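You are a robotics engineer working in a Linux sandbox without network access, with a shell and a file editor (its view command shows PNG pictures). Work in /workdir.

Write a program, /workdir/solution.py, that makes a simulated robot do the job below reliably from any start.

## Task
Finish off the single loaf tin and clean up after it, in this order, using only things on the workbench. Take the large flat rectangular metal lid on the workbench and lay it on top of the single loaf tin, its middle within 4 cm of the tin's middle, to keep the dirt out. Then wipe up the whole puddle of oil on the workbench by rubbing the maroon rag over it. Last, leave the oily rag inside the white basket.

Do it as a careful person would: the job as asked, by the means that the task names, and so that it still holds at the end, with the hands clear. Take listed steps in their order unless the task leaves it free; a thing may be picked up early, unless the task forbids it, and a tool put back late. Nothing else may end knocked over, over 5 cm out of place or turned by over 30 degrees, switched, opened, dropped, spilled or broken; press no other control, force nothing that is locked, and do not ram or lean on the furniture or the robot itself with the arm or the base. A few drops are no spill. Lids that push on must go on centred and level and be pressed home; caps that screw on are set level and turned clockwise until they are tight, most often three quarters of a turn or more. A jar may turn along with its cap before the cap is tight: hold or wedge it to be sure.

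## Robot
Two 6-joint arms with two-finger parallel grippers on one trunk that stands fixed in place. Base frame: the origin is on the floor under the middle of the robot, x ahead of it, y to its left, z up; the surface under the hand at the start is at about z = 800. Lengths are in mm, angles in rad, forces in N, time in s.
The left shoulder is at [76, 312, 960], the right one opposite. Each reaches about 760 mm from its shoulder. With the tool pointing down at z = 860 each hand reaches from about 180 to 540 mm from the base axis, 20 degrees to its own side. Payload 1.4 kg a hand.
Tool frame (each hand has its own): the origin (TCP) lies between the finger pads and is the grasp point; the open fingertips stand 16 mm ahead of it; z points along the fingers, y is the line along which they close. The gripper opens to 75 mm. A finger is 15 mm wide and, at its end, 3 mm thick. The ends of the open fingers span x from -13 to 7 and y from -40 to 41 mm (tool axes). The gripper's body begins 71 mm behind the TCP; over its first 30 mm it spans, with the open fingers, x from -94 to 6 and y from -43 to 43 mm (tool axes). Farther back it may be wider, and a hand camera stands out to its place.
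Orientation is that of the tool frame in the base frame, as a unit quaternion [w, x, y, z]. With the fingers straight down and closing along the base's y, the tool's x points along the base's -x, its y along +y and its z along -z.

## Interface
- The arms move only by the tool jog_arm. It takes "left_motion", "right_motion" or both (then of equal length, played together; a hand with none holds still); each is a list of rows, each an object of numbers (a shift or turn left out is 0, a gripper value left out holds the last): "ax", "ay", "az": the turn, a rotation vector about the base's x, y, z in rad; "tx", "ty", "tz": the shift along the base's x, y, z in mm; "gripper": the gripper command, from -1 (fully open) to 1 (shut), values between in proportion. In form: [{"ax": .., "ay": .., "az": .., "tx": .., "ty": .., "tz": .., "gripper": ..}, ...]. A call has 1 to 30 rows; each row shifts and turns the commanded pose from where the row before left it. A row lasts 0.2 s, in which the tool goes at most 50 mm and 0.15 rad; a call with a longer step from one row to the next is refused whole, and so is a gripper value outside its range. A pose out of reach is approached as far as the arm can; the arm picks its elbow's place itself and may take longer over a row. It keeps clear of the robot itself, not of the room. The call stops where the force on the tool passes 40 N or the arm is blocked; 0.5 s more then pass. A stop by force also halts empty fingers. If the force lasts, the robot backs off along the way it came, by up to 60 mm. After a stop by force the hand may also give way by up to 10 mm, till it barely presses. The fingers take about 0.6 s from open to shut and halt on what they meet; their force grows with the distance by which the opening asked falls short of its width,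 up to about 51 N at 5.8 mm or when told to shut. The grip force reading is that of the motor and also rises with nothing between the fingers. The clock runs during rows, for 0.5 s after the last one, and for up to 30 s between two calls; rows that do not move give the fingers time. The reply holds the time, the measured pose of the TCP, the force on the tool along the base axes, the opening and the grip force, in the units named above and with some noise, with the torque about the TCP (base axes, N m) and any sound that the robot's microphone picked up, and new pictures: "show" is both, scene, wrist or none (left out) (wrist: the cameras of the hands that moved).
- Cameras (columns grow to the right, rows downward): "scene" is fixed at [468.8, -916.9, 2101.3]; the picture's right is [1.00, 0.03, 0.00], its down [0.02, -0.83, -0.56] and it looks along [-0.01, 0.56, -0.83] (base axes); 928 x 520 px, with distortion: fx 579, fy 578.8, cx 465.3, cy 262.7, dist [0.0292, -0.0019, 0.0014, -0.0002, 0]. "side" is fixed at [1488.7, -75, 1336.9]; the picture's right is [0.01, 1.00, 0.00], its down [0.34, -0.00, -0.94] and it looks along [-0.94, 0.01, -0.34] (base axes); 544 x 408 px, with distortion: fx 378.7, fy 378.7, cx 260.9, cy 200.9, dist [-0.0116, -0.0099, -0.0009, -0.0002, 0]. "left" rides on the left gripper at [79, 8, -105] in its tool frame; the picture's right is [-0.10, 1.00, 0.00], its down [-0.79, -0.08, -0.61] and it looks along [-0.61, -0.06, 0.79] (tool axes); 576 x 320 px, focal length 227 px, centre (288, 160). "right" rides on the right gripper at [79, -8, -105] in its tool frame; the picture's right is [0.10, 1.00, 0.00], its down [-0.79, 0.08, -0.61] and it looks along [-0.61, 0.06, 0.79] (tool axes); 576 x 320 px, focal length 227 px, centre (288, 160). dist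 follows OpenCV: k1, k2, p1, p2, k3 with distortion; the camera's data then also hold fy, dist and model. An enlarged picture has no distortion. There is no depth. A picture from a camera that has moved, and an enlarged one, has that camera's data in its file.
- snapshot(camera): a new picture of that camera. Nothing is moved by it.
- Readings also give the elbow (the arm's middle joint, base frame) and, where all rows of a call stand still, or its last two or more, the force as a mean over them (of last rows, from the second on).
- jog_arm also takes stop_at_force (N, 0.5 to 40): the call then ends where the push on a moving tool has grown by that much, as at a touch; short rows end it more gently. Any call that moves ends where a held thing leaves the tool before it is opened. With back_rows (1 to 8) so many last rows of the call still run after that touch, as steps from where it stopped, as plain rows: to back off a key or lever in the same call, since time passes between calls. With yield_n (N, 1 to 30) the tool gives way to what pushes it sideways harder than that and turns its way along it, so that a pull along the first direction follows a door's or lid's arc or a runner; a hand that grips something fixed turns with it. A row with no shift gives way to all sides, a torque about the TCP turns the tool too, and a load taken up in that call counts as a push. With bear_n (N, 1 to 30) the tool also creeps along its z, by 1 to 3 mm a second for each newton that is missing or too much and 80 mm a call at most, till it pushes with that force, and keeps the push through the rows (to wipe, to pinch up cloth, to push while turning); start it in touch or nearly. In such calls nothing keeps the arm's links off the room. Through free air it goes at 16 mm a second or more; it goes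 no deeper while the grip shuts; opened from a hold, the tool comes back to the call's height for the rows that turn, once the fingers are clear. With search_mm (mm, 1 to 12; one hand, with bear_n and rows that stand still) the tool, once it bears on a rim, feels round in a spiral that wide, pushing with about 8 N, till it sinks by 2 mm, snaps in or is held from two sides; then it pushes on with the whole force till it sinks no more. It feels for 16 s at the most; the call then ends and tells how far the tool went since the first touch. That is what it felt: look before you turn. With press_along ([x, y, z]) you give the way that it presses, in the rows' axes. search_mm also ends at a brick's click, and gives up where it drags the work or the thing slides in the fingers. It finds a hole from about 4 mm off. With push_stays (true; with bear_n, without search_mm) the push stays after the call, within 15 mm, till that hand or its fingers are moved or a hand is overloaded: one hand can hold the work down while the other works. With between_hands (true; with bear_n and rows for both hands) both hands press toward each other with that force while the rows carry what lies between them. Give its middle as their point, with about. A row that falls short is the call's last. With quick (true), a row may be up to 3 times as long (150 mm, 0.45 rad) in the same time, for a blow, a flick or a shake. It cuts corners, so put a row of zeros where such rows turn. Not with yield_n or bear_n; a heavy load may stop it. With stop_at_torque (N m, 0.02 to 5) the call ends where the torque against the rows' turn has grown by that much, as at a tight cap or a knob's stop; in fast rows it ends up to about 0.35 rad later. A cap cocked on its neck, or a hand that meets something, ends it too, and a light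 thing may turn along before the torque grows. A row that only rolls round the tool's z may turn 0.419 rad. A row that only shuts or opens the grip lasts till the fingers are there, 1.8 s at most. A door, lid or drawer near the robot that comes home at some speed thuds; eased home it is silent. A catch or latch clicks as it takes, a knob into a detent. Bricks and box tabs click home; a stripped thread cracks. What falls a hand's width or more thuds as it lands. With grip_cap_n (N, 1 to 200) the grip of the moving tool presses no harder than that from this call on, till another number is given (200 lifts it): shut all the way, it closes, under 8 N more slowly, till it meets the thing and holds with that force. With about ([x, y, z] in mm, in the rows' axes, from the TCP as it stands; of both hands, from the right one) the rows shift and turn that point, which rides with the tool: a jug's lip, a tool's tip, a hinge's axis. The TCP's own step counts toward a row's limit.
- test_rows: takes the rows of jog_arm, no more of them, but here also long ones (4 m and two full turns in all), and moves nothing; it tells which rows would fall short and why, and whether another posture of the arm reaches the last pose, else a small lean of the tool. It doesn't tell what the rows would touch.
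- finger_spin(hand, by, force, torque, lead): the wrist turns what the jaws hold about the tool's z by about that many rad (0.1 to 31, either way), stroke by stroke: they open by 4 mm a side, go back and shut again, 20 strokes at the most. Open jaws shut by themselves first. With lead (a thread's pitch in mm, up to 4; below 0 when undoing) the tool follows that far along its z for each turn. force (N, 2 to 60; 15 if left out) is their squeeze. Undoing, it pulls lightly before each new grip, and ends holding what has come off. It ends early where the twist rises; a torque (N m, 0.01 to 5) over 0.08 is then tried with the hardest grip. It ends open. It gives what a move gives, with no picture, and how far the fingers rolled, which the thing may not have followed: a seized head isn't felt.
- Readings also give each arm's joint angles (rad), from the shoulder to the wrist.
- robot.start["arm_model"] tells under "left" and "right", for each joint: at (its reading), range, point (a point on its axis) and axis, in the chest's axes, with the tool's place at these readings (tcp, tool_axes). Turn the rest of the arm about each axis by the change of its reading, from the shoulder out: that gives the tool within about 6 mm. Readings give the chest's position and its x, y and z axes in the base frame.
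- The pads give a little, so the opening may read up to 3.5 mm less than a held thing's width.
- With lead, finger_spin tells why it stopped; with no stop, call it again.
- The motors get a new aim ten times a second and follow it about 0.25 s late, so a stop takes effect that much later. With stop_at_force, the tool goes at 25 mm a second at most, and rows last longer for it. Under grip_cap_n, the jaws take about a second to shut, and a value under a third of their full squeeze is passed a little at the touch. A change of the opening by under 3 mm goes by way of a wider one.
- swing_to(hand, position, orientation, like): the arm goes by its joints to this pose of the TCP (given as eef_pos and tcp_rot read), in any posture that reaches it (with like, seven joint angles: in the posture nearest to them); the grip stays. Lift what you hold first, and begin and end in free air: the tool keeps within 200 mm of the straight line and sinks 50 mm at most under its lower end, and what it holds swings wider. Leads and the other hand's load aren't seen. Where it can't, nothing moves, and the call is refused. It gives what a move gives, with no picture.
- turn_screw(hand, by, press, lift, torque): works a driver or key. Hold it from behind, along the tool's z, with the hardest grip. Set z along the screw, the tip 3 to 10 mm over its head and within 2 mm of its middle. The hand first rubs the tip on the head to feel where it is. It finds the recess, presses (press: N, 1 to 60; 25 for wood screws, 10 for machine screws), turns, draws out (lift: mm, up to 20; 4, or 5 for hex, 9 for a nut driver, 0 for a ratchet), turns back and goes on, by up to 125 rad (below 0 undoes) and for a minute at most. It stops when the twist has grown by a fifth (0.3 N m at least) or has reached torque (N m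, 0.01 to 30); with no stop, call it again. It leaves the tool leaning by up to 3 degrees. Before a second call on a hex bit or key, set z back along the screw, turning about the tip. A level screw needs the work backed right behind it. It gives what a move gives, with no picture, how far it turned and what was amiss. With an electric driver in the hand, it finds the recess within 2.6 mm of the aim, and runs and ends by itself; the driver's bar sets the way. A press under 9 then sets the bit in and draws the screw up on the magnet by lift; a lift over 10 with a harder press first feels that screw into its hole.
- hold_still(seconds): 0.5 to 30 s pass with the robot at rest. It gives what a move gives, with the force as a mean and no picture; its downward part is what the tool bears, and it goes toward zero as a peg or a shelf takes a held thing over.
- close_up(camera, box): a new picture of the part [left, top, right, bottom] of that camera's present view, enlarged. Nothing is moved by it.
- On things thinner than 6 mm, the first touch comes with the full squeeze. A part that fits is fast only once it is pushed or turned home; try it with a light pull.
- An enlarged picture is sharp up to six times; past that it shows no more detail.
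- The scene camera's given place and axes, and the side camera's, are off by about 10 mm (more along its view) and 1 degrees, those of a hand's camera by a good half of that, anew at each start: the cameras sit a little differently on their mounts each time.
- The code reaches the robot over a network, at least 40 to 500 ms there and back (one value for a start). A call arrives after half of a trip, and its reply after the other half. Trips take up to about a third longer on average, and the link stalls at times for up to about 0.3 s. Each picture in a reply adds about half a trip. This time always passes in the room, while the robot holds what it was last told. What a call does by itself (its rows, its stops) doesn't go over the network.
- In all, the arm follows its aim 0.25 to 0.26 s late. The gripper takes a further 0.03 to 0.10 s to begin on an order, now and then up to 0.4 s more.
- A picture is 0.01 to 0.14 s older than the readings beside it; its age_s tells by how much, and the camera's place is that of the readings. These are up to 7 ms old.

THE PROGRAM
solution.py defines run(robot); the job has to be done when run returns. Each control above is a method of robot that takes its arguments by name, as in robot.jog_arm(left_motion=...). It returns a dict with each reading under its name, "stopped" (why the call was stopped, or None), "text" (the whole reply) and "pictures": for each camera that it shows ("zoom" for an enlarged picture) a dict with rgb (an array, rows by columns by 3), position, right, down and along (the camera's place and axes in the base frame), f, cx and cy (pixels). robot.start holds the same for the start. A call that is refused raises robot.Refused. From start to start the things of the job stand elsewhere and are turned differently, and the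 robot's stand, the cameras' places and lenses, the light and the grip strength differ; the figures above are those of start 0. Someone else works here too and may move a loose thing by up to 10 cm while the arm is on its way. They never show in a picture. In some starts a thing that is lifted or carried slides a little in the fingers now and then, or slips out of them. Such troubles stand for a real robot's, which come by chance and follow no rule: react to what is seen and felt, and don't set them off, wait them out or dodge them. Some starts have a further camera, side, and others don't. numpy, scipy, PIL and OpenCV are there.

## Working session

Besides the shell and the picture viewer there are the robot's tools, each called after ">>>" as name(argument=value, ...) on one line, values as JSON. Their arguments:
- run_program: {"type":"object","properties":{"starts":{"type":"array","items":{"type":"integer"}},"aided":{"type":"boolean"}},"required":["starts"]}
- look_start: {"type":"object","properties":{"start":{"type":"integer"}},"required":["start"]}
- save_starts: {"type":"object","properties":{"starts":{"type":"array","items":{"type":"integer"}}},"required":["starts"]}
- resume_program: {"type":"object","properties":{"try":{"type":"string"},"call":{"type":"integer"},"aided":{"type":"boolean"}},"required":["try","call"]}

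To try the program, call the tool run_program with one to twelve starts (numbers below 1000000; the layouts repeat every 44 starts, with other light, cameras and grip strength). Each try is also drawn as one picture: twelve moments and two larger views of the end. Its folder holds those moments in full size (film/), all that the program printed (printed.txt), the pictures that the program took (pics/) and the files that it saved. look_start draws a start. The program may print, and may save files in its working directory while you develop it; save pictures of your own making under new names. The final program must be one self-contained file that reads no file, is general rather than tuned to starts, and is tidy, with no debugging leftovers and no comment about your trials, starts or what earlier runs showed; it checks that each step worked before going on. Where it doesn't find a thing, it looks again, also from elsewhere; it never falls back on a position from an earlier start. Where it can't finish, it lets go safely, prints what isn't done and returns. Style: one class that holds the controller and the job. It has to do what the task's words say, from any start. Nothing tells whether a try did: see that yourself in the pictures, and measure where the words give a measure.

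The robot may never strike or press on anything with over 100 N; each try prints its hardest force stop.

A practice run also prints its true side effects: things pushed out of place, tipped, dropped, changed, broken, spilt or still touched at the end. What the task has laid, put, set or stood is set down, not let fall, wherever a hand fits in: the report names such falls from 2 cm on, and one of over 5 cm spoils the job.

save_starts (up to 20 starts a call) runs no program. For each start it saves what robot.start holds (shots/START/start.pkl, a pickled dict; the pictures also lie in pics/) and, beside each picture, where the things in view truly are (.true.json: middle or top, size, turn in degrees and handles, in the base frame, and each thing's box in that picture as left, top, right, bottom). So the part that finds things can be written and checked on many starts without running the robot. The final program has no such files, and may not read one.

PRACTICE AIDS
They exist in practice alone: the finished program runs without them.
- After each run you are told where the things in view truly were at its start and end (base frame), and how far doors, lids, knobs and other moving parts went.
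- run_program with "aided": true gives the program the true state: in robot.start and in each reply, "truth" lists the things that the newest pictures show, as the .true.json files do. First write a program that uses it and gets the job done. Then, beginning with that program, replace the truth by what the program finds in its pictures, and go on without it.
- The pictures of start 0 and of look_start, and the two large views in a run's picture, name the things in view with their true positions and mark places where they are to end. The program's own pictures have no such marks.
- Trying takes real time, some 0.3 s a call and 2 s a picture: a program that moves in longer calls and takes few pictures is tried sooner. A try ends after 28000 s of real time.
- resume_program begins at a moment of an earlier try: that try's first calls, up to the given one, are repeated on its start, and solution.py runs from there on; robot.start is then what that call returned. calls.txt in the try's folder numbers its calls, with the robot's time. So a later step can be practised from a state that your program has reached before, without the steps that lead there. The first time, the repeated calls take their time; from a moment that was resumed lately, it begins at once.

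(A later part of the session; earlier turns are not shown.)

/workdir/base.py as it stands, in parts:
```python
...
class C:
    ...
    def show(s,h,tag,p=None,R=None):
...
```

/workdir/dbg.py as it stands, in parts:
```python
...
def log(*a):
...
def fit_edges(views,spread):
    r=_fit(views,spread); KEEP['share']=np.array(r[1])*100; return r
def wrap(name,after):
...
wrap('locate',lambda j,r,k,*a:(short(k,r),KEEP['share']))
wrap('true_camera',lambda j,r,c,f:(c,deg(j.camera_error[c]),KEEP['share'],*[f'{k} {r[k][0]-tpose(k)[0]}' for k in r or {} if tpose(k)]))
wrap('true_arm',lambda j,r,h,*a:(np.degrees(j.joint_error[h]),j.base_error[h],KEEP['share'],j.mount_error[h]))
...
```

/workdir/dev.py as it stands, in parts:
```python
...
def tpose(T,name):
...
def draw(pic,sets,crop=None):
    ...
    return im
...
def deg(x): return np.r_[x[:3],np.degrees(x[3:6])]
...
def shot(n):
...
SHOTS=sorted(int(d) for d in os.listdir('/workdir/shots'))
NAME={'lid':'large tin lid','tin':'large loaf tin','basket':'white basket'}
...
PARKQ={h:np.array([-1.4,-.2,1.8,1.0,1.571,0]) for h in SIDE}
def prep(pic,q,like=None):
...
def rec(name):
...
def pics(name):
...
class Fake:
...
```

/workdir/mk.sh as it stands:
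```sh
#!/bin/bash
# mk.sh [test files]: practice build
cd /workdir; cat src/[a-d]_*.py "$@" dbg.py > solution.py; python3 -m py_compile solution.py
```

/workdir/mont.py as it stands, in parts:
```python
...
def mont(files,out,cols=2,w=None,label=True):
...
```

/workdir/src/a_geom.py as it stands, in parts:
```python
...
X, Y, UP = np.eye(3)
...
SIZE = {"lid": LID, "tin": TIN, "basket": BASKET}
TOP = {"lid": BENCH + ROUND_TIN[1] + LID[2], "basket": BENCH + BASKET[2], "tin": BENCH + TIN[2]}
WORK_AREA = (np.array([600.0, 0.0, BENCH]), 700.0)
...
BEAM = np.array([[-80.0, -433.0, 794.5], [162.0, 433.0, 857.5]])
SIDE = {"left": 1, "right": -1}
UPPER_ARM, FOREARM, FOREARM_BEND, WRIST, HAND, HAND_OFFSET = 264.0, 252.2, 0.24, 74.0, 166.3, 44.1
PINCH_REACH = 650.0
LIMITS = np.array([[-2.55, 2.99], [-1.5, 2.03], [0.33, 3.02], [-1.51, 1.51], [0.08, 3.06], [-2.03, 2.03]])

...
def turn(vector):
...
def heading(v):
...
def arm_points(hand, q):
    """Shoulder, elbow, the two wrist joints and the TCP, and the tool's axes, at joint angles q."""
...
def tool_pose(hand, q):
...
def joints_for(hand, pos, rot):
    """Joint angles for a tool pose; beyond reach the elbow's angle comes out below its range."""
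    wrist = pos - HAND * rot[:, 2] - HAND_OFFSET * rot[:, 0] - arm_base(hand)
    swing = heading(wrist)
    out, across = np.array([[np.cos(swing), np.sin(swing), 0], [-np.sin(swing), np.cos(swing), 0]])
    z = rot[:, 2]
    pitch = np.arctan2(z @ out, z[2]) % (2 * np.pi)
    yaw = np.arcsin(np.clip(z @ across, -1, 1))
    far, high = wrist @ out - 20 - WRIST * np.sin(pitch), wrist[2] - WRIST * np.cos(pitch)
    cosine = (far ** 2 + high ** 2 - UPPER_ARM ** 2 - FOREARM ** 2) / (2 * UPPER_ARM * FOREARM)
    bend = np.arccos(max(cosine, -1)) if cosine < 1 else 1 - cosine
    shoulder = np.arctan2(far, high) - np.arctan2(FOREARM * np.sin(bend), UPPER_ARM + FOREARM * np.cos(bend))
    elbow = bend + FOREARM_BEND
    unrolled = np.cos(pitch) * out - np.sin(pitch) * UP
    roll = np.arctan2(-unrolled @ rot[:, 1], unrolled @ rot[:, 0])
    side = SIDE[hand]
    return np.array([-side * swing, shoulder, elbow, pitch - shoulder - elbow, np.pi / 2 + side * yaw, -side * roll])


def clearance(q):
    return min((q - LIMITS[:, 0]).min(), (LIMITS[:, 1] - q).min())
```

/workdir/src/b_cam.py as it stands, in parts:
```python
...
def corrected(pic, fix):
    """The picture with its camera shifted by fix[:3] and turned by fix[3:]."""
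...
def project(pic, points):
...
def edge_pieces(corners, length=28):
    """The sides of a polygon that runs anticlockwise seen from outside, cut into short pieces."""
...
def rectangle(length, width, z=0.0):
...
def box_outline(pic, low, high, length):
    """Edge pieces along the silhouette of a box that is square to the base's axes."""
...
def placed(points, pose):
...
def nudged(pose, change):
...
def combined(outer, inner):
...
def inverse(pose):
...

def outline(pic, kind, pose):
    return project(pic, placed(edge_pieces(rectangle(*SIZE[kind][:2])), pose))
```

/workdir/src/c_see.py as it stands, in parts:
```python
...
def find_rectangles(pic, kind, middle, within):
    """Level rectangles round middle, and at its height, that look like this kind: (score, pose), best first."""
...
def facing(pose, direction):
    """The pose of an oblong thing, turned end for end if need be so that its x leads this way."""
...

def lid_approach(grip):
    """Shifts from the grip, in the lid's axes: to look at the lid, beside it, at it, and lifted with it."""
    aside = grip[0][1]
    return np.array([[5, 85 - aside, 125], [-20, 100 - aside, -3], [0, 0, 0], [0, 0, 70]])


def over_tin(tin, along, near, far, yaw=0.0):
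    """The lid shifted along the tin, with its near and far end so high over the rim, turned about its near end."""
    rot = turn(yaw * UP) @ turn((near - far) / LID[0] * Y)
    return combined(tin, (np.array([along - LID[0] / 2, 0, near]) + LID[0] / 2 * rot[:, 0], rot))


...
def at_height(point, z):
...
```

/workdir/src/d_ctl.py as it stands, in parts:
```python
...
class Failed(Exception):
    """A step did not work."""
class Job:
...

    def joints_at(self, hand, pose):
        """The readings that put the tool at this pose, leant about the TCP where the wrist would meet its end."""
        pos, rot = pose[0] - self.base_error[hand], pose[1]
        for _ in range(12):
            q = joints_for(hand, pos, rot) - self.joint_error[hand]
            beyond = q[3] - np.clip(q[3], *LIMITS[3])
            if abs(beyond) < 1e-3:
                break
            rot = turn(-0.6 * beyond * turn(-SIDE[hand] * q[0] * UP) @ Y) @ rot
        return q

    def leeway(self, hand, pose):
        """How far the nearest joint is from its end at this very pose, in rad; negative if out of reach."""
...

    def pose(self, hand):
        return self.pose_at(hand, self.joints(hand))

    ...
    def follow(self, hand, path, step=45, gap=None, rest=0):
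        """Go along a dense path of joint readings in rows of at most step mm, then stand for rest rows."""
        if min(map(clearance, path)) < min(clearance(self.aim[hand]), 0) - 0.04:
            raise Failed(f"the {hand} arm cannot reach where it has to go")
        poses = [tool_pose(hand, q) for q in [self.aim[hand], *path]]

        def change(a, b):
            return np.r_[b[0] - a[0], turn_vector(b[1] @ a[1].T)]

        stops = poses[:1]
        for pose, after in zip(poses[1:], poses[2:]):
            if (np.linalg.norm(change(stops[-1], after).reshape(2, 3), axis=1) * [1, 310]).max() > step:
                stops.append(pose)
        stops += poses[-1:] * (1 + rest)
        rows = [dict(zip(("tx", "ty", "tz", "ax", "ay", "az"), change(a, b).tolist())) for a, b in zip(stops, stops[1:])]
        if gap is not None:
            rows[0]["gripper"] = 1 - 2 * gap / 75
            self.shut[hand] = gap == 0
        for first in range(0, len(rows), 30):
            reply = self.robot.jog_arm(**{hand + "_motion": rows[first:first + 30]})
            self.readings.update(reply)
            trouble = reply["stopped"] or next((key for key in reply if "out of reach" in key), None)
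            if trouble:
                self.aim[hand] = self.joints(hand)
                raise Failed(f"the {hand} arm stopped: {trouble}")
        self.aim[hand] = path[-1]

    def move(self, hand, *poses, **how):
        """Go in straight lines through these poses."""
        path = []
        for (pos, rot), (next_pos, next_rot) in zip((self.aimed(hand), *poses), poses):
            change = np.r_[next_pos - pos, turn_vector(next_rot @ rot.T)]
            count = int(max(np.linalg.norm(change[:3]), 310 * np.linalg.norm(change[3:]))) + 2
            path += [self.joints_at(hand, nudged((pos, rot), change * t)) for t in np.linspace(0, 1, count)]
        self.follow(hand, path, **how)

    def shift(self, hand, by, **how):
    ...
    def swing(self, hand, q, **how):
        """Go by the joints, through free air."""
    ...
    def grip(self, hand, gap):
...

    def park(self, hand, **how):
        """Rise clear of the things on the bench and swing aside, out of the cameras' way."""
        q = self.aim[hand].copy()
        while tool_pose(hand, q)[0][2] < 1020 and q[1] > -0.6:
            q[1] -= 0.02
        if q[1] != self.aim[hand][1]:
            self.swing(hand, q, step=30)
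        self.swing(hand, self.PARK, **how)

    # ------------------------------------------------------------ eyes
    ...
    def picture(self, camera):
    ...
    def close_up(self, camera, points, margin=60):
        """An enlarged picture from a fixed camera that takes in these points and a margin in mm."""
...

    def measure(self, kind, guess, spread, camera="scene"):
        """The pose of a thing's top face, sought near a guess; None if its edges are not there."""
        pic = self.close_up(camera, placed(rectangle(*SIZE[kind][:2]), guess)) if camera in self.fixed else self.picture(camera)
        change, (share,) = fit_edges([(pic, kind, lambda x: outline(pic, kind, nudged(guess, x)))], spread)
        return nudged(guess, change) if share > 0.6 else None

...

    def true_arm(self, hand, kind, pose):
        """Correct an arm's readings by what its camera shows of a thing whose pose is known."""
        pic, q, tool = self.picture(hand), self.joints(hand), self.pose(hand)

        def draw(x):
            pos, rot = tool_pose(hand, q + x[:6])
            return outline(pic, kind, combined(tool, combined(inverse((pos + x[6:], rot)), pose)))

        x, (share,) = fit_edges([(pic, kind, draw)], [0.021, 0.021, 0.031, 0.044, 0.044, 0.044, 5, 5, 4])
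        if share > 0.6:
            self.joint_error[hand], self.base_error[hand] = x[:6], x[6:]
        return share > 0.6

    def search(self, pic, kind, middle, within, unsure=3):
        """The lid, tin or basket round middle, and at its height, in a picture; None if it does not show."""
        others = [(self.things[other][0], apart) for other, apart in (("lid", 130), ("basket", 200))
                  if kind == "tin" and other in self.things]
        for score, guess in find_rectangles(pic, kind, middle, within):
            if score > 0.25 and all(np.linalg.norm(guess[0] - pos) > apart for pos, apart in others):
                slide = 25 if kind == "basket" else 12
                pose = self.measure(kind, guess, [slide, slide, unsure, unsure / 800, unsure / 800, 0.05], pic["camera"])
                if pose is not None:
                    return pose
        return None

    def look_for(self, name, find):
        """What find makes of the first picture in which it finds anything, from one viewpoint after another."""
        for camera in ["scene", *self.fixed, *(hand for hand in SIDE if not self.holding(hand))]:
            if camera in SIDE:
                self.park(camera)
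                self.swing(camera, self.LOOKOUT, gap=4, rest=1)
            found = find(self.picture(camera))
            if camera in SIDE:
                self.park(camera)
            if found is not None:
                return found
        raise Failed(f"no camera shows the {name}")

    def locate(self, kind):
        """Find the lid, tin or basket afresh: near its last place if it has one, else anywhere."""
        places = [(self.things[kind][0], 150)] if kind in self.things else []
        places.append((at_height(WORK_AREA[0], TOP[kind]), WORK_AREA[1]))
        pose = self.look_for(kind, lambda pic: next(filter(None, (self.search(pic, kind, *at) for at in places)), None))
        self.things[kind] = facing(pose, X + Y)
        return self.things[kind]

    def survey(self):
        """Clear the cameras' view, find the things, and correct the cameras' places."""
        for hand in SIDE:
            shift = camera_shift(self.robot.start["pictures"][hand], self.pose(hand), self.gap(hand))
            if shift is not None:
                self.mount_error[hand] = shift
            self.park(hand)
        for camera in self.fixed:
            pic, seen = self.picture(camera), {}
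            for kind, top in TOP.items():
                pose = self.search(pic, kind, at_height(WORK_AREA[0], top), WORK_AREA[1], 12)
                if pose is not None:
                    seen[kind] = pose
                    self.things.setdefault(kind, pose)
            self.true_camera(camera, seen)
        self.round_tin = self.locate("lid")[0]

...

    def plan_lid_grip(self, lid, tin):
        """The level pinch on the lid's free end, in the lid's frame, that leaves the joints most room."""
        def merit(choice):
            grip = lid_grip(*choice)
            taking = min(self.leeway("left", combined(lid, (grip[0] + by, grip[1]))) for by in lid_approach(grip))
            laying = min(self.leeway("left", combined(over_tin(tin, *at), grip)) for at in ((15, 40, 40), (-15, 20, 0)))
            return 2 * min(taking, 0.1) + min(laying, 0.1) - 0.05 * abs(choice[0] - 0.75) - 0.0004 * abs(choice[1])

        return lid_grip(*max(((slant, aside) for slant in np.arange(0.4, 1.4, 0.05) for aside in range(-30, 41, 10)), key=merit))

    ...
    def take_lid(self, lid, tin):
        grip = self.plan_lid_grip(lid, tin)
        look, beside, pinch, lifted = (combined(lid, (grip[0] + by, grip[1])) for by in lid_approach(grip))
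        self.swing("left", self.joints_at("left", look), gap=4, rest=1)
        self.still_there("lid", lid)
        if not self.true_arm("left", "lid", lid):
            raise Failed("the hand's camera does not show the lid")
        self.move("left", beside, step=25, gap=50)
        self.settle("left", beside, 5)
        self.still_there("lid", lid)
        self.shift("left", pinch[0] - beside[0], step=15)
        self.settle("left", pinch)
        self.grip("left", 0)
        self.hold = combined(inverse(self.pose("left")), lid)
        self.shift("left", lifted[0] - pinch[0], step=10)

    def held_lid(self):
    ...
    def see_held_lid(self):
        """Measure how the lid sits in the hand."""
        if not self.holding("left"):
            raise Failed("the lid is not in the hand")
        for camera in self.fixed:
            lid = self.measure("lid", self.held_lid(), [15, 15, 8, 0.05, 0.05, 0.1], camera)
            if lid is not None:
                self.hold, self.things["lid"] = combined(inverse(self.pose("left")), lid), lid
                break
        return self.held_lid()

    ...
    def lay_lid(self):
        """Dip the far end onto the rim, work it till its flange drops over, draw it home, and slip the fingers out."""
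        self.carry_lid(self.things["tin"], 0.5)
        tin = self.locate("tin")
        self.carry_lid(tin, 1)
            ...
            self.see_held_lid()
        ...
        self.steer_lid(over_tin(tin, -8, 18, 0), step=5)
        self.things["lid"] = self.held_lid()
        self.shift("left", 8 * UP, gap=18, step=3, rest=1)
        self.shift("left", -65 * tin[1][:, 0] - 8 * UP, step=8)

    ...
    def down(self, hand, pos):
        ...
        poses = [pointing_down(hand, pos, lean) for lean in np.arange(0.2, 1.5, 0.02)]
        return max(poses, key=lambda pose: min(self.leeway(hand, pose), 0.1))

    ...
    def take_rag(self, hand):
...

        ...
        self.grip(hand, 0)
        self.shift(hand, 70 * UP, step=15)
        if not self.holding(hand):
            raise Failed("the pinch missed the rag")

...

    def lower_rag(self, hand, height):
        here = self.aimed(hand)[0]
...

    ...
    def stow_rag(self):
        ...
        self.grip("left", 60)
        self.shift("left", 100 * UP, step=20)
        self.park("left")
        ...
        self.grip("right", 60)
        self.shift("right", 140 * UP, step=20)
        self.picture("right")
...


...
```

```bash
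cd /workdir && cat > lg.sh <<'E'
#!/bin/bash
# lg.sh run [grep-v pattern]
for d in /workdir/runs/$1*/; do echo "== $(basename $d)"; grep -v '^ *File\|^    [a-z_~]\|^ *[~^]*$' $d/log.txt | grep -v "${2:-zzzz}" | tr -s ' ' | cut -c1-190; done
E
chmod +x lg.sh; ./lg.sh 014 see_held
```

```text
== 014_start0
 9.0 #12 true_camera scene [-11.4 -5.5 6.9 0. 0. -0.1] [ 81.1 100. 100. 100. ] lid [1.1 2.9 0. ] basket [-0.8 -0.2 0. ] tin [-0.2 -0.3 0. ]
 9.0 #20 true_camera side [10.4 5.1 3.9 0. -0.1 -0.1] [80. 97.1 98. 96.7] lid [6. 0.3 0. ] basket [5.3 1.5 0. ] tin [7.6 2. 0. ]
 9.0 #22 locate lid [651.7 372.4 886.7] [90. 0.5 -0.1] err [ 1.7 6.4 -3.3] [100.]
 17.1 #25 locate lid [651.3 370.1 888.9] [90. 0.4 -0. ] err [ 1.3 4.1 -1.1] [100.]
 17.1 #27 locate tin [598.3 -97.2 904.7] [-0.2 0.1 0.1] err [ 1.3 3.8 -5.3] [100.]
 23.4 #30 locate lid [650.6 367.1 891.8] [90. 0.4 -0.1] err [0.6 1.1 1.8] [100.]
 23.4 #31 true_arm [ 1.2 -1.2 1.3 -2.2 3.8 -2.2] [-9.6 -0.2 0.4] [100.] [ 1.4 -1.8 8.8]
 27.0 #35 locate lid [650.7 367. 891.9] [90. 0.4 -0. ] err [0.7 1. 1.9] [100.]
 38.0 #43 locate tin [ 597. -101.3 909.9] [-0.4 0.1 0.3] err [-0. -0.3 -0.1] [100.]
 64.5 #62 locate lid [589.6 -99.3 913.5] [-0.5 0. -0.1] err [-0.4 -0.3 1.5] [100.]
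 79.6 #73 press_down p [663.1 134.4 816.9] aim [659.1 134.6 798.7] lean 39 F [-5.7, 1.6, 3.6] gap 55.0
 81.8 #74 Traceback (most recent call last):
<run_path>.Failed: the left arm cannot reach where it has to go
== 014_start1
 9.3 #12 true_camera scene [ -1.8 3.8 -11.6 0.2 0.7 -1.2] [ 90.7 100. 100. 100. ] lid [-2.7 -2.5 0. ] basket [-3.2 -1. 0. ] tin [-3.1 -2.8 0. ]
 9.3 #20 true_camera side [ 7.8 8.5 -0.8 0.1 -0.3 0.2] [ 73.3 82.4 62. 100. ] lid [8.5 0.2 0. ] basket [193.2 9.4 0. ] tin [7.6 2.7 0. ]
 9.3 #22 locate lid [696.1 365.7 888.4] [89.8 0.2 -0.1] err [-3.9 -0.3 -1.6] [100.]
 16.2 #25 locate lid [696.1 365.9 888.4] [89.8 0.2 -0.1] err [-3.9 -0.1 -1.6] [100.]
 16.2 #27 locate tin [ 671.5 -100.4 908.2] [0. 0.3 0.1] err [-4.5 -1.4 -1.8] [100.]
 22.4 #30 locate lid [696.1 365.9 888.4] [89.8 0.2 -0.1] err [-3.9 -0.1 -1.6] [100.]
 22.4 #31 true_arm [-0.2 -0.4 1.3 -3. -2.1 1.6] [-6.2 4.4 -1. ] [95.] [ 5.1 2.3 -0.4]
 25.6 #35 locate lid [696. 366.1 888.2] [89.8 0.2 -0.1] err [-4. 0.1 -1.8] [100.]
 25.6 #35 Traceback (most recent call last):
<run_path>.Failed: the left arm cannot reach where it has to go
== 014_start2
 9.0 #12 true_camera scene [ 7.8 1.7 15.9 0.4 -0.3 -0.4] [ 81.8 100. 100. 100. ] lid [ 0.6 -2.9 0. ] basket [ 0.7 -0.8 0. ] tin [ 0.1 -2. -0. ]
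 9.0 #20 true_camera side [-2. 11.9 0.1 0. -0.5 0.4] [58.6 79.4 76. 96.7] lid [2.1 6.6 0. ] basket [-25.2 10.6 0. ] tin [1.5 7.4 0. ]
 9.0 #22 locate lid [555.1 380.6 874.5] [90.2 0.6 -0.1] err [ 5.1 14.6 -15.5] [100.]
 17.0 #25 locate lid [553.6 374.7 879.7] [90.1 0.3 -0. ] err [ 3.6 8.7 -10.3] [100.]
 17.0 #27 locate tin [ 550.5 -107.4 885.2] [-0.1 -0. 0. ] err [ 3.5 12.6 -24.8] [86.7]
 22.9 #30 locate lid [553.1 372.8 881.4] [90.1 0.3 0. ] err [ 3.1 6.8 -8.6] [100.]
 22.9 #31 true_arm [-1.7 1.2 -0.3 4. -2.5 -3.6] [ 7.9 1.7 -0.1] [100.] [-0.3 -3.7 -2.6]
 22.9 #31 Traceback (most recent call last):
<run_path>.Failed: the left arm cannot reach where it has to go
```

```bash
cd /workdir && cat > x.py <<'E'
from dev import *
s,C=rec('014_start2'); T={t['name']:t for t in s['truth']}; j=Job(Fake(s)); lid=facing(tpose(T,NAME['lid']),Y); tin=facing(tpose(T,NAME['tin']),X)
g=j.plan_lid_grip(lid,tin); j.joint_error['left']=np.radians([-1.7,1.2,-.3,4,-2.5,-3.6]); j.base_error['left']=np.array([8,2,0.])
for b in lid_approach(g):
    p=combined(lid,(g[0]+b-[0,0,10],g[1])); print(j.joints_at('left',p)*100,j.leeway('left',p))
P=pics('014_start2'); F=prep(P[5],PARKQ); ims=[]
for i,k in ((22,'lid'),(27,'tin')):
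    p=prep(corrected(P[i],np.r_[7.8,1.7,15.9,np.radians([.4,-.3,-.4])]),PARKQ,F); t=tpose(T,NAME[k])
    x,sh=fit_edges([(p,k,lambda x: outline(p,k,nudged(t,x)))],[12,12,12,.01,.01,.05]); print(deg(x),sh)
    ims.append(draw(p,[outline(p,k,nudged(t,x))]))
mont(ims,'v/m.png',2)
E
python3 x.py; grep -h "reach" runs/00*/printed.txt | head -3
```

```text
[  66.    46.   218.9 -116.4  301.5 -150.8] 0.04452435715280467
[  73.5   91.4  213.3 -151.1  309.1 -153.1] -0.05487551894966192
[  55.9  102.2  178.5 -132.2  291.4 -150.8] 0.1457561354014456
[  55.9   80.9  183.4 -115.8  291.4 -150.8] 0.1457561354014456
[ 2.   6.3 -7.2  0.3  0.3  0.1] [np.float64(1.0)]
[ 0.2  1.  -3.5  0.5  0.2  0.1] [np.float64(1.0)]
dict_keys(['stopped', 'text', 't', 'left_eef_pos', 'left_tcp_rot', 'left_force', 'left_moment', 'left_finger_gap', 'left_finger_force', 'left_joint angles', 'left_elbow', 'left hand out of reach, approached as far as the arm can', 'right_eef_pos', 'right_tcp_rot', 'right_force', 'right_moment', 'right_finger_gap', 'right_finger_force', 'right_joint angles', 'right_elbow', "left joints allow a turn about the tool's z of", 'chest position', 'chest axes', 'truth', 'pictures']) t: 2.6
left hand out of reach, approached as far as the arm can: row 4 (row 4: joint 4 at its end (1 is at the shoulder); short by 6.0 mm and 0.0 rad)
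{'stopped': None, 'text': 'left hand would fall short: row 1, 2 (row 1: joint 4 at its end (1 is at the shoulder); short by 291.0 mm and 0.0 rad; no clear posture reaches the last pose from here)', 'left hand would fall short': 'row 1, 2 (row 1: joint 4 at its end (1 is at the shoulder); short by 291.0 mm and 0.0 rad; no clear posture reaches the last pose from here)', 'truth': [{'name': 'large tin lid', 'centre': [650.0, 366.0, 885.0], 'size': [128.0, 336.0, 10.0], 'yaw': 0.0, 'tilt': 0, 'foot_top_z': [880.0, 890.0]}, {'name': 'large loaf tin', 'centre': [597.0, -101.0, 855.0], 'size': [120.0, 318.0, 110.0], 'yaw': 89.0, 'tilt': 0, 'foot_top_z': [800.0, 910.0]}, {'name': 'maroon rag', 'centre': [713.0, 100.0, 808.0], 'corners': [[818.0, 52.0, 800.0], [824.0, 214.0, 802.0], [589.0, 197.0, 800.0], [606.0, -28.0, 803.0]], 'top_z': 829.0, 'own_corners': [[589.0, 197.0, 800.0], [606.0, -28.0, 803.0], [818.0, 52.0, 800.0], [824.0, 214.0, 802.0]], 'lies_open': 0.77}, {'name': 'white basket', 'centre': [475.0, -409.0, 850.0], 'size': [360.0, 340.0, 100.0], 'yaw': -96.0, 'tilt': 0, 'foot_top_z': [800.0, 900.0]}, {'name': '21 cm round tin', 'centre': [650.0, 370.0, 840.0], 'size': [210.0, 210.0, 80.0], 'yaw': -90.0, 'tilt': 0, 'foot_top_z': [800.0, 880.0]}], 'pictures': {}}
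```

View /workdir/v/m.png

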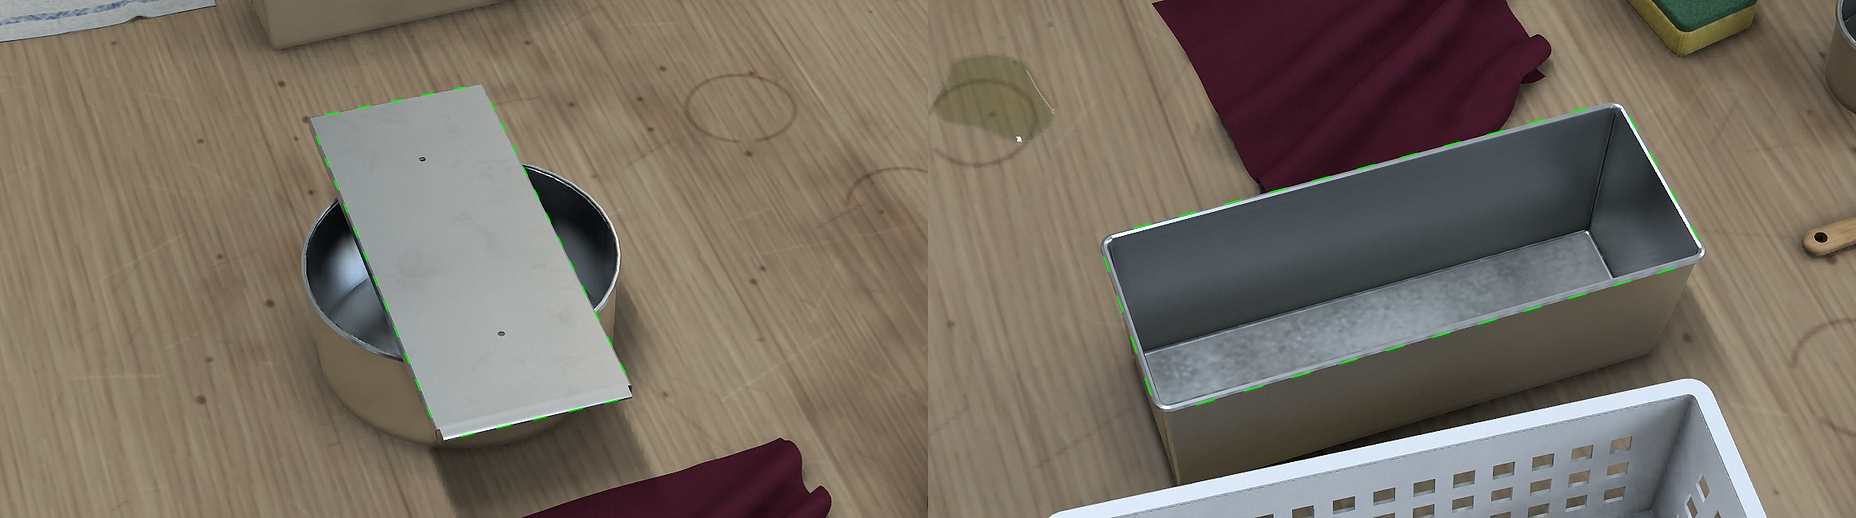

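```bash
cd /workdir && grep -h '!!' runs/012_start31/log.txt | cut -c1-500; python3 - <<'E'
s=open('src/a_geom.py').read()
s=s.replace("beyond reach the elbow's angle comes out below its range.","if it is too far away, the arm stretches toward it.")
s=s.replace("np.arccos(max(cosine, -1)) if cosine < 1 else 1 - cosine","np.arccos(np.clip(cosine, -1, 0.985))")
s=s[:s.index('def clearance')]+'''def to_limits(q):
    return np.minimum(q - LIMITS[:, 0], LIMITS[:, 1] - q)

'''
s=s.replace('[0.33, 3.02]','[0.24, 3.02]')
open('src/a_geom.py','w').write(s)
s=open('src/d_ctl.py').read()
a=s.index('    def joints_at'); b=s.index('    def pose(self')
s=s[:a]+'''    def solve(self, hand, pose):
        """The readings that bring the tool nearest to this pose, and the reach that is to spare in mm."""
        pos = pose[0] - self.base_error[hand]
        q = joints_for(hand, pos, pose[1])
        short = pos - tool_pose(hand, q)[0]
        pos, rot = tool_pose(hand, q - self.joint_error[hand])
        q = joints_for(hand, pos + short, rot)
        points, _ = arm_points(hand, q)
        return q, UPPER_ARM + FOREARM - np.linalg.norm(points[2] - points[0]) - np.linalg.norm(pos + short - points[4])

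    def joints_at(self, hand, pose):
        """The readings that put the tool at this pose, leant about the TCP where the wrist would meet its end."""
        for _ in range(12):
            q, spare = self.solve(hand, pose)
            beyond = q[3] - np.clip(q[3], *LIMITS[3])
            if abs(beyond) < 1e-3:
                break
            pose = pose[0], turn(-0.6 * beyond * turn(-SIDE[hand] * q[0] * UP) @ Y) @ pose[1]
        if spare < -25 or to_limits(q).min() < -0.025:
            raise Failed(f"the {hand} arm cannot reach where it has to go")
        return q

    def leeway(self, hand, pose):
        """How easy a pose is for the arm: 1 or more with room in every joint, 0 at a limit, negative beyond."""
        q, spare = self.solve(hand, pose)
        return min(spare / 15, (to_limits(q) / [0.15, 0.15, 0.1, 0.15, 0.25, 0.15]).min())

'''+s[b:]
s=s.replace('''        if min(map(clearance, path)) < min(clearance(self.aim[hand]), 0) - 0.04:
            raise Failed(f"the {hand} arm cannot reach where it has to go")
''','')
s=s.replace("2 * min(taking, 0.1) + min(laying, 0.1) - 0.05 * abs(choice[0] - 0.75) - 0.0004 * abs(choice[1])","1.5 * min(taking, 1) + min(laying, 1) - 0.4 * abs(choice[0] - 0.75) - 0.004 * abs(choice[1])")
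s=s.replace("min(self.leeway(hand, pose), 0.1))","min(self.leeway(hand, pose), 0.7))")
s=s.replace("        self.shift(hand, 70 * UP, step=15)\n","        self.rise_to(hand, 70)\n")
s=s.replace("lower_rag","rise_to").replace('self.shift("left", 100 * UP, step=20)','self.rise_to("left", 150)').replace('self.shift("right", 140 * UP, step=20)','self.rise_to("right", 200)')
s=s.replace("count = int(max(np.linalg.norm(change[:3]), 310 * np.linalg.norm(change[3:]))) + 2","count = int(8 * max(np.linalg.norm(change[:3]), 310 * np.linalg.norm(change[3:])) / step) + 2").replace('def move(self, hand, *poses, **how):','def move(self, hand, *poses, step=25, **how):').replace('self.follow(hand, path, **how)','self.follow(hand, path, step, **how)')
a=s.index('    def measure'); b=s.index('    def true_arm')
s=s[:a]+'''    def close_up_of(self, camera, kind, pose):
        if camera in SIDE:
            return self.picture(camera)
        return self.close_up(camera, placed(rectangle(*SIZE[kind][:2]), pose))

    def measure(self, kind, guess, spread, cameras):
        """The pose of a thing's top face, sought near a guess; None if its edges are not there."""
        pics = [self.close_up_of(camera, kind, guess) for camera in cameras]
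        views = [(pic, kind, lambda x, pic=pic: outline(pic, kind, nudged(guess, x), x[6:])) for pic in pics]
        change, shares = fit_edges(views, [*spread, 1, 0.7])
        return nudged(guess, change) if max(shares) > 0.65 else None

    def true_camera(self, camera, known):
        """Correct a fixed camera's place by the robot's beam and by the things of known size and height.

        Unless their places are known, the things are moved along with the camera's rays.
        """
        beam = self.close_up(camera, np.array([[x, y, BEAM[1, 2]] for x in BEAM[:, 0] for y in BEAM[:, 1]]))
        pieces = box_outline(beam, *BEAM, 40)
        views = [(beam, "beam", lambda x: project(corrected(beam, x[:6]), pieces))]
        kinds = list(self.things)

        def pose_of(kind, x):
            pos, rot = self.things[kind]
            ray, eye = turn(x[3:6]) @ (pos - beam["position"]), beam["position"] + x[:3]
            slide_x, slide_y, yaw = x[6:].reshape(-1, 3)[kinds.index(kind)]
            return (pos if known else along_ray(eye, ray, TOP[kind])) + [slide_x, slide_y, 0], turn(yaw * UP) @ rot

        def view_of(kind):
            pic = self.close_up_of(camera, kind, self.things[kind])
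            return pic, kind, lambda x: outline(corrected(pic, x[:6]), kind, pose_of(kind, x))

        slack = [0.5, 0.5, 0.003] if known else [5, 5, 0.03]
        x, _ = fit_edges(views + [view_of(kind) for kind in kinds], [14] * 3 + [0.015] * 3 + slack * len(kinds))
        self.camera_error[camera] += x[:6]
        self.things = {kind: pose_of(kind, x) for kind in kinds}

'''+s[b:]
a=s.index('    def search'); b=s.index('    def look_for')
s=s[:a]+'''    def search(self, pic, kind, middle, within):
        """The lid, tin or basket round middle, and level at its height, in a picture; None if it does not show."""
        others = [(self.things[other][0], apart) for other, apart in (("lid", 130), ("basket", 200))
                  if kind == "tin" and other in self.things]
        for score, guess in find_rectangles(pic, kind, middle, within):
            if score > 0.25 and all(np.linalg.norm(guess[0] - pos) > apart for pos, apart in others):
                slide = 25 if kind == "basket" else 12
                pose = self.measure(kind, guess, [slide, slide, 12, 0.015, 0.015, 0.05], [pic["camera"]])
                if pose is not None:
                    pos = along_ray(pic["position"], pose[0] - pic["position"], middle[2])
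                    return facing((pos, turn(heading(pose[1][:, 0]) * UP)), X + Y)
        return None

'''+s[b:]
s=s.replace('''        pose = self.look_for(kind, lambda pic: next(filter(None, (self.search(pic, kind, *at) for at in places)), None))
        self.things[kind] = facing(pose, X + Y)
''','''        self.things[kind] = self.look_for(kind, lambda pic: next(filter(None, (self.search(pic, kind, *at) for at in places)), None))
''')
a=s.index('        for camera in self.fixed:\n            pic, seen'); b=s.index('        self.round_tin = self.locate')
s=s[:a]+'''        pic = self.picture("scene")
        for kind, top in TOP.items():
            pose = self.search(pic, kind, at_height(WORK_AREA[0], top), WORK_AREA[1])
            if pose is not None:
                self.things[kind] = pose
        self.true_camera("scene", known=False)
        if "side" in self.fixed:
            self.true_camera("side", known=True)
'''+s[b:]
a=s.index('        for camera in self.fixed:\n            lid = self.measure'); b=s.index('        return self.held_lid()')
s=s[:a]+'''        expected = self.held_lid()
        expected[0][2] = combined(self.pose("left"), self.first_hold)[0][2]
        lid = self.measure("lid", expected, [15, 15, 6, 0.05, 0.05, 0.1], self.fixed)
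        if lid is not None:
            self.hold, self.things["lid"] = combined(inverse(self.pose("left")), lid), lid
'''+s[b:]
s=s.replace('self.hold = combined(inverse(self.pose("left")), lid)\n        self.shift','self.hold = self.first_hold = combined(inverse(self.pose("left")), lid)\n        self.shift')
s=s.replace('''        self.things["lid"] = self.held_lid()
''','''        self.things["lid"] = over_tin(tin, -7, 2, 2)
''')
s=s.replace('''        self.swing(hand, self.PARK, **how)
''','''        if not np.allclose(q, self.PARK):
            self.swing(hand, self.PARK)
''').replace('def park(self, hand, **how)','def park(self, hand)')
open('src/d_ctl.py','w').write(s)
s=open('src/b_cam.py').read()
s=s[:s.index('def outline(')]+'''def along_ray(eye, ray, z):
    return eye + ray * (z - eye[2]) / ray[2]


def outline(pic, kind, pose, extra=(0, 0)):
    """The edge pieces of a thing's top face in a picture, its length and width larger by extra."""
    size = SIZE[kind][:2]
    return project(pic, placed(edge_pieces(rectangle(*size)) * np.r_[1 + np.divide(extra, size), 1], pose))
'''
open('src/b_cam.py','w').write(s)
s=open('dbg.py').read()
s=s.replace("lambda j,r,c,f:(c,deg(j.camera_error[c]),KEEP['share'],*[f'{k} {r[k][0]-tpose(k)[0]}' for k in r or {} if tpose(k)])","lambda j,r,c:(c,deg(j.camera_error[c]),KEEP['share'],*[f'{k} {(j.things[k][0]-tpose(k)[0])[:2]}' for k in j.things if tpose(k) and c=='scene'])")
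s=s.replace("np.array(r[1])*100","(np.array(r[1])*100).astype(int)")
open('dbg.py','w').write(s)
E
sed -i 's/^PINCH_REACH = .*/PINCH_REACH = 645.0/' src/a_geom.py
cat > x.py <<'E'
from dev import *
for n in SHOTS:
    s,T=shot(n); j=Job(Fake(s)); lid=facing(tpose(T,NAME['lid']),Y); tin=facing(tpose(T,NAME['tin']),X)
    g=j.plan_lid_grip(lid,tin)
    lw=np.array([j.leeway('left',combined(lid,(g[0]+b,g[1]))) for b in lid_approach(g)]+[j.leeway('left',combined(over_tin(tin,*a),g)) for a in ((15,40,40),(-15,20,0),(-70,15,-5))])
    if lw.min()<.95: print(n,lid[0][:2],tin[0][:2],round(-np.degrees(heading(g[1][:,2]))),g[0][1],lw)
E
python3 x.py; ./mk.sh
```

```text
  15.4 #12 !! stopped in row 18 (left hand): the force on the tool passed its limit at 40 N (the readings are from after the stop); the commanded pose is now the measured one {}
0 [650. 366.] [ 597. -101.] 52 0.0 [1.3 1.1 1.6 1.6 1.8 1.4 0.7]
2 [550. 366.] [ 547. -120.] 49 0.0 [0.6 0.2 1.  1.  1.6 1.3 0.8]
4 [650. 366.] [ 527. -120.] 52 0.0 [1.3 1.1 1.6 1.6 1.3 1.1 0.5]
6 [550. 366.] [ 620. -120.] 49 0.0 [0.6 0.2 1.  1.  2.4 2.1 1.4]
16 [550. 366.] [ 546. -120.] 49 0.0 [0.6 0.2 1.  1.  1.6 1.3 0.8]
17 [600. 366.] [ 624. -120.] 52 0.0 [1.1 0.8 1.4 1.4 2.4 2.1 1.3]
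20 [600. 366.] [ 562. -120.] 52 0.0 [1.1 0.8 1.4 1.4 1.7 1.4 0.8]
21 [650. 366.] [ 492. -120.] 52 -20.0 [1.3 1.1 1.6 1.6 1.3 1.1 0.7]
22 [550. 366.] [ 556. -120.] 49 0.0 [0.6 0.2 1.  1.  1.6 1.4 0.8]
25 [600. 366.] [ 635. -109.] 52 0.0 [1.1 0.8 1.4 1.4 2.3 1.9 1.1]
26 [650. 416.] [625. -63.] 46 0.0 [1.3 1.  1.5 1.5 1.8 1.6 0.9]
28 [600. 316.] [ 462. -170.] 60 0.0 [1.3 1.  1.7 1.7 1.4 1.1 0.8]
32 [650. 416.] [491. -70.] 46 -30.0 [1.3 1.  1.6 1.6 0.8 0.7 0.3]
```

```bash
cd /workdir && python3 - <<'E'
s=open('src/c_see.py').read()
a=s.index('def lid_approach'); b=s.index('def over_tin')
s=s[:a]+s[b:]
open('src/c_see.py','w').write(s)
s=open('src/d_ctl.py').read()
s=s.replace('''    def plan_lid_grip(self''','''    def lid_approach(self, lid, grip):
        """Tool poses for a grip: looking at the lid, ready at its side or end, pinching it, and lifting it."""
        def shifted(x, y, z):
            return combined(lid, (grip[0] + [x, y, z], grip[1]))

        aside = grip[0][1]
        ready = max(shifted(-58, 0, -3), shifted(-20, 100 - aside, -3), key=lambda pose: self.leeway("left", pose))
        return shifted(5, 80 - aside, 125), ready, shifted(0, 0, 0), shifted(0, 0, 70)

    def plan_lid_grip(self''')
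s=s.replace('combined(lid, (grip[0] + by, grip[1]))) for by in lid_approach(grip))\n            laying','pose) for pose in self.lid_approach(lid, grip))\n            laying')
s=s.replace('(combined(lid, (grip[0] + by, grip[1])) for by in lid_approach(grip))','self.lid_approach(lid, grip)')
s=s.replace('self.move("left", beside, step=25, gap=50)','self.move("left", (beside[0] + 70 * UP, beside[1]), beside, gap=50)')
open('src/d_ctl.py','w').write(s)
E
./mk.sh
```

```text
(no output)
```

>>> run_program(starts=[0,1,2], aided=true)

```text
start 0: the program ran to its end; ended at 205 s after 123 calls; force stops 0; side effects: none; picture: runs/015_start0/film.png
truly, at the start (base frame, mm): large tin lid middle [650.0, 366.0, 885.0], turned 0.0 degrees; large loaf tin middle [597.0, -101.0, 855.0], turned 89.0 degrees; maroon rag middle [713.0, 100.0, 808.0], its own corners [[589.0, 197.0, 800.0], [606.0, -28.0, 803.0], [818.0, 52.0, 800.0], [824.0, 214.0, 802.0]], 77% lying open; white basket middle [475.0, -409.0, 850.0], turned -96.0 degrees; 21 cm round tin middle [650.0, 370.0, 840.0], turned -90.0 degrees; striped drying cloth middle [450.0, 951.0, 801.0], its own corners [[330.0, 1083.0, 801.0], [316.0, 835.0, 803.0], [570.0, 821.0, 801.0], [581.0, 1070.0, 803.0]], 97% lying open
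truly, at the end (base frame, mm): large tin lid middle [590.0, -100.0, 907.0], turned -91.0 degrees; large loaf tin middle [596.0, -101.0, 855.0], turned 89.0 degrees; maroon rag middle [480.0, -398.0, 831.0], its own corners [[510.0, -384.0, 804.0], [438.0, -383.0, 804.0], [487.0, -431.0, 818.0], [490.0, -413.0, 832.0]], 13% lying open; white basket middle [475.0, -409.0, 850.0], turned -96.0 degrees
truly, parts that move: spray bottle trigger turns from 0 (shut) to 20 (open) degrees: -0 at the start, -0 to -0 on the way, -0 at the end; kitchen scale tare button slides from 0 (shut) to 2 (open) mm: -0 at the start, -0 to -0 on the way, -0 at the end

start 1: the program ran to its end; ended at 175 s after 112 calls; force stops 0; side effects: none; picture: runs/015_start1/film.png
truly, at the start (base frame, mm): large tin lid middle [700.0, 366.0, 885.0], turned 0.0 degrees; large loaf tin middle [676.0, -99.0, 855.0], turned -90.0 degrees; maroon rag middle [763.0, 100.0, 808.0], its own corners [[639.0, 197.0, 800.0], [656.0, -28.0, 803.0], [868.0, 52.0, 800.0], [874.0, 214.0, 802.0]], 77% lying open; white basket middle [573.0, -393.0, 850.0], turned 2.0 degrees; 21 cm round tin middle [700.0, 370.0, 840.0], turned -90.0 degrees
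truly, at the end (base frame, mm): large tin lid middle [670.0, -98.0, 907.0], turned -90.0 degrees; large loaf tin middle [677.0, -99.0, 855.0], turned -90.0 degrees; maroon rag middle [533.0, -381.0, 822.0], its own corners [[454.0, -345.0, 804.0], [557.0, -317.0, 804.0], [567.0, -362.0, 806.0], [591.0, -389.0, 829.0]], 21% lying open; white basket middle [573.0, -393.0, 850.0], turned 2.0 degrees
truly, parts that move: spray bottle trigger turns from 0 (shut) to 20 (open) degrees: -0 at the start, -0 to -0 on the way, -0 at the end; kitchen scale tare button slides from 0 (shut) to 2 (open) mm: -0 at the start, -0 to -0 on the way, -0 at the end

start 2: the program ran to its end; ended at 176 s after 108 calls; force stops 0; side effects: none; picture: runs/015_start2/film.png
truly, at the start (base frame, mm): large tin lid middle [550.0, 366.0, 885.0], turned 0.0 degrees; large loaf tin middle [547.0, -120.0, 855.0], turned -90.0 degrees; maroon rag middle [613.0, 100.0, 808.0], its own corners [[489.0, 197.0, 800.0], [506.0, -28.0, 803.0], [718.0, 52.0, 800.0], [724.0, 214.0, 802.0]], 77% lying open; white basket middle [480.0, -397.0, 850.0], turned -5.0 degrees; 21 cm round tin middle [550.0, 370.0, 840.0], turned -90.0 degrees; striped drying cloth middle [350.0, 951.0, 801.0], its own corners [[230.0, 1083.0, 801.0], [216.0, 835.0, 803.0], [470.0, 821.0, 801.0], [481.0, 1070.0, 803.0]], 97% lying open; kitchen scale tare button middle [804.0, -425.0, 819.0], slid to -0.0 (shut 0.0, open 2.0)
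truly, at the end (base frame, mm): large tin lid middle [540.0, -118.0, 907.0], turned -90.0 degrees; large loaf tin middle [546.0, -120.0, 855.0], turned -90.0 degrees; maroon rag middle [478.0, -388.0, 826.0], its own corners [[454.0, -349.0, 804.0], [468.0, -344.0, 805.0], [426.0, -388.0, 806.0], [528.0, -422.0, 804.0]], 18% lying open; white basket middle [480.0, -397.0, 850.0], turned -5.0 degrees
truly, parts that move: kitchen scale tare button slides from 0 (shut) to 2 (open) mm: -0 at the start, -0 to -0 on the way, -0 at the end; spray bottle trigger turns from 0 (shut) to 20 (open) degrees: -0 at the start, -0 to -0 on the way, -0 at the end
```

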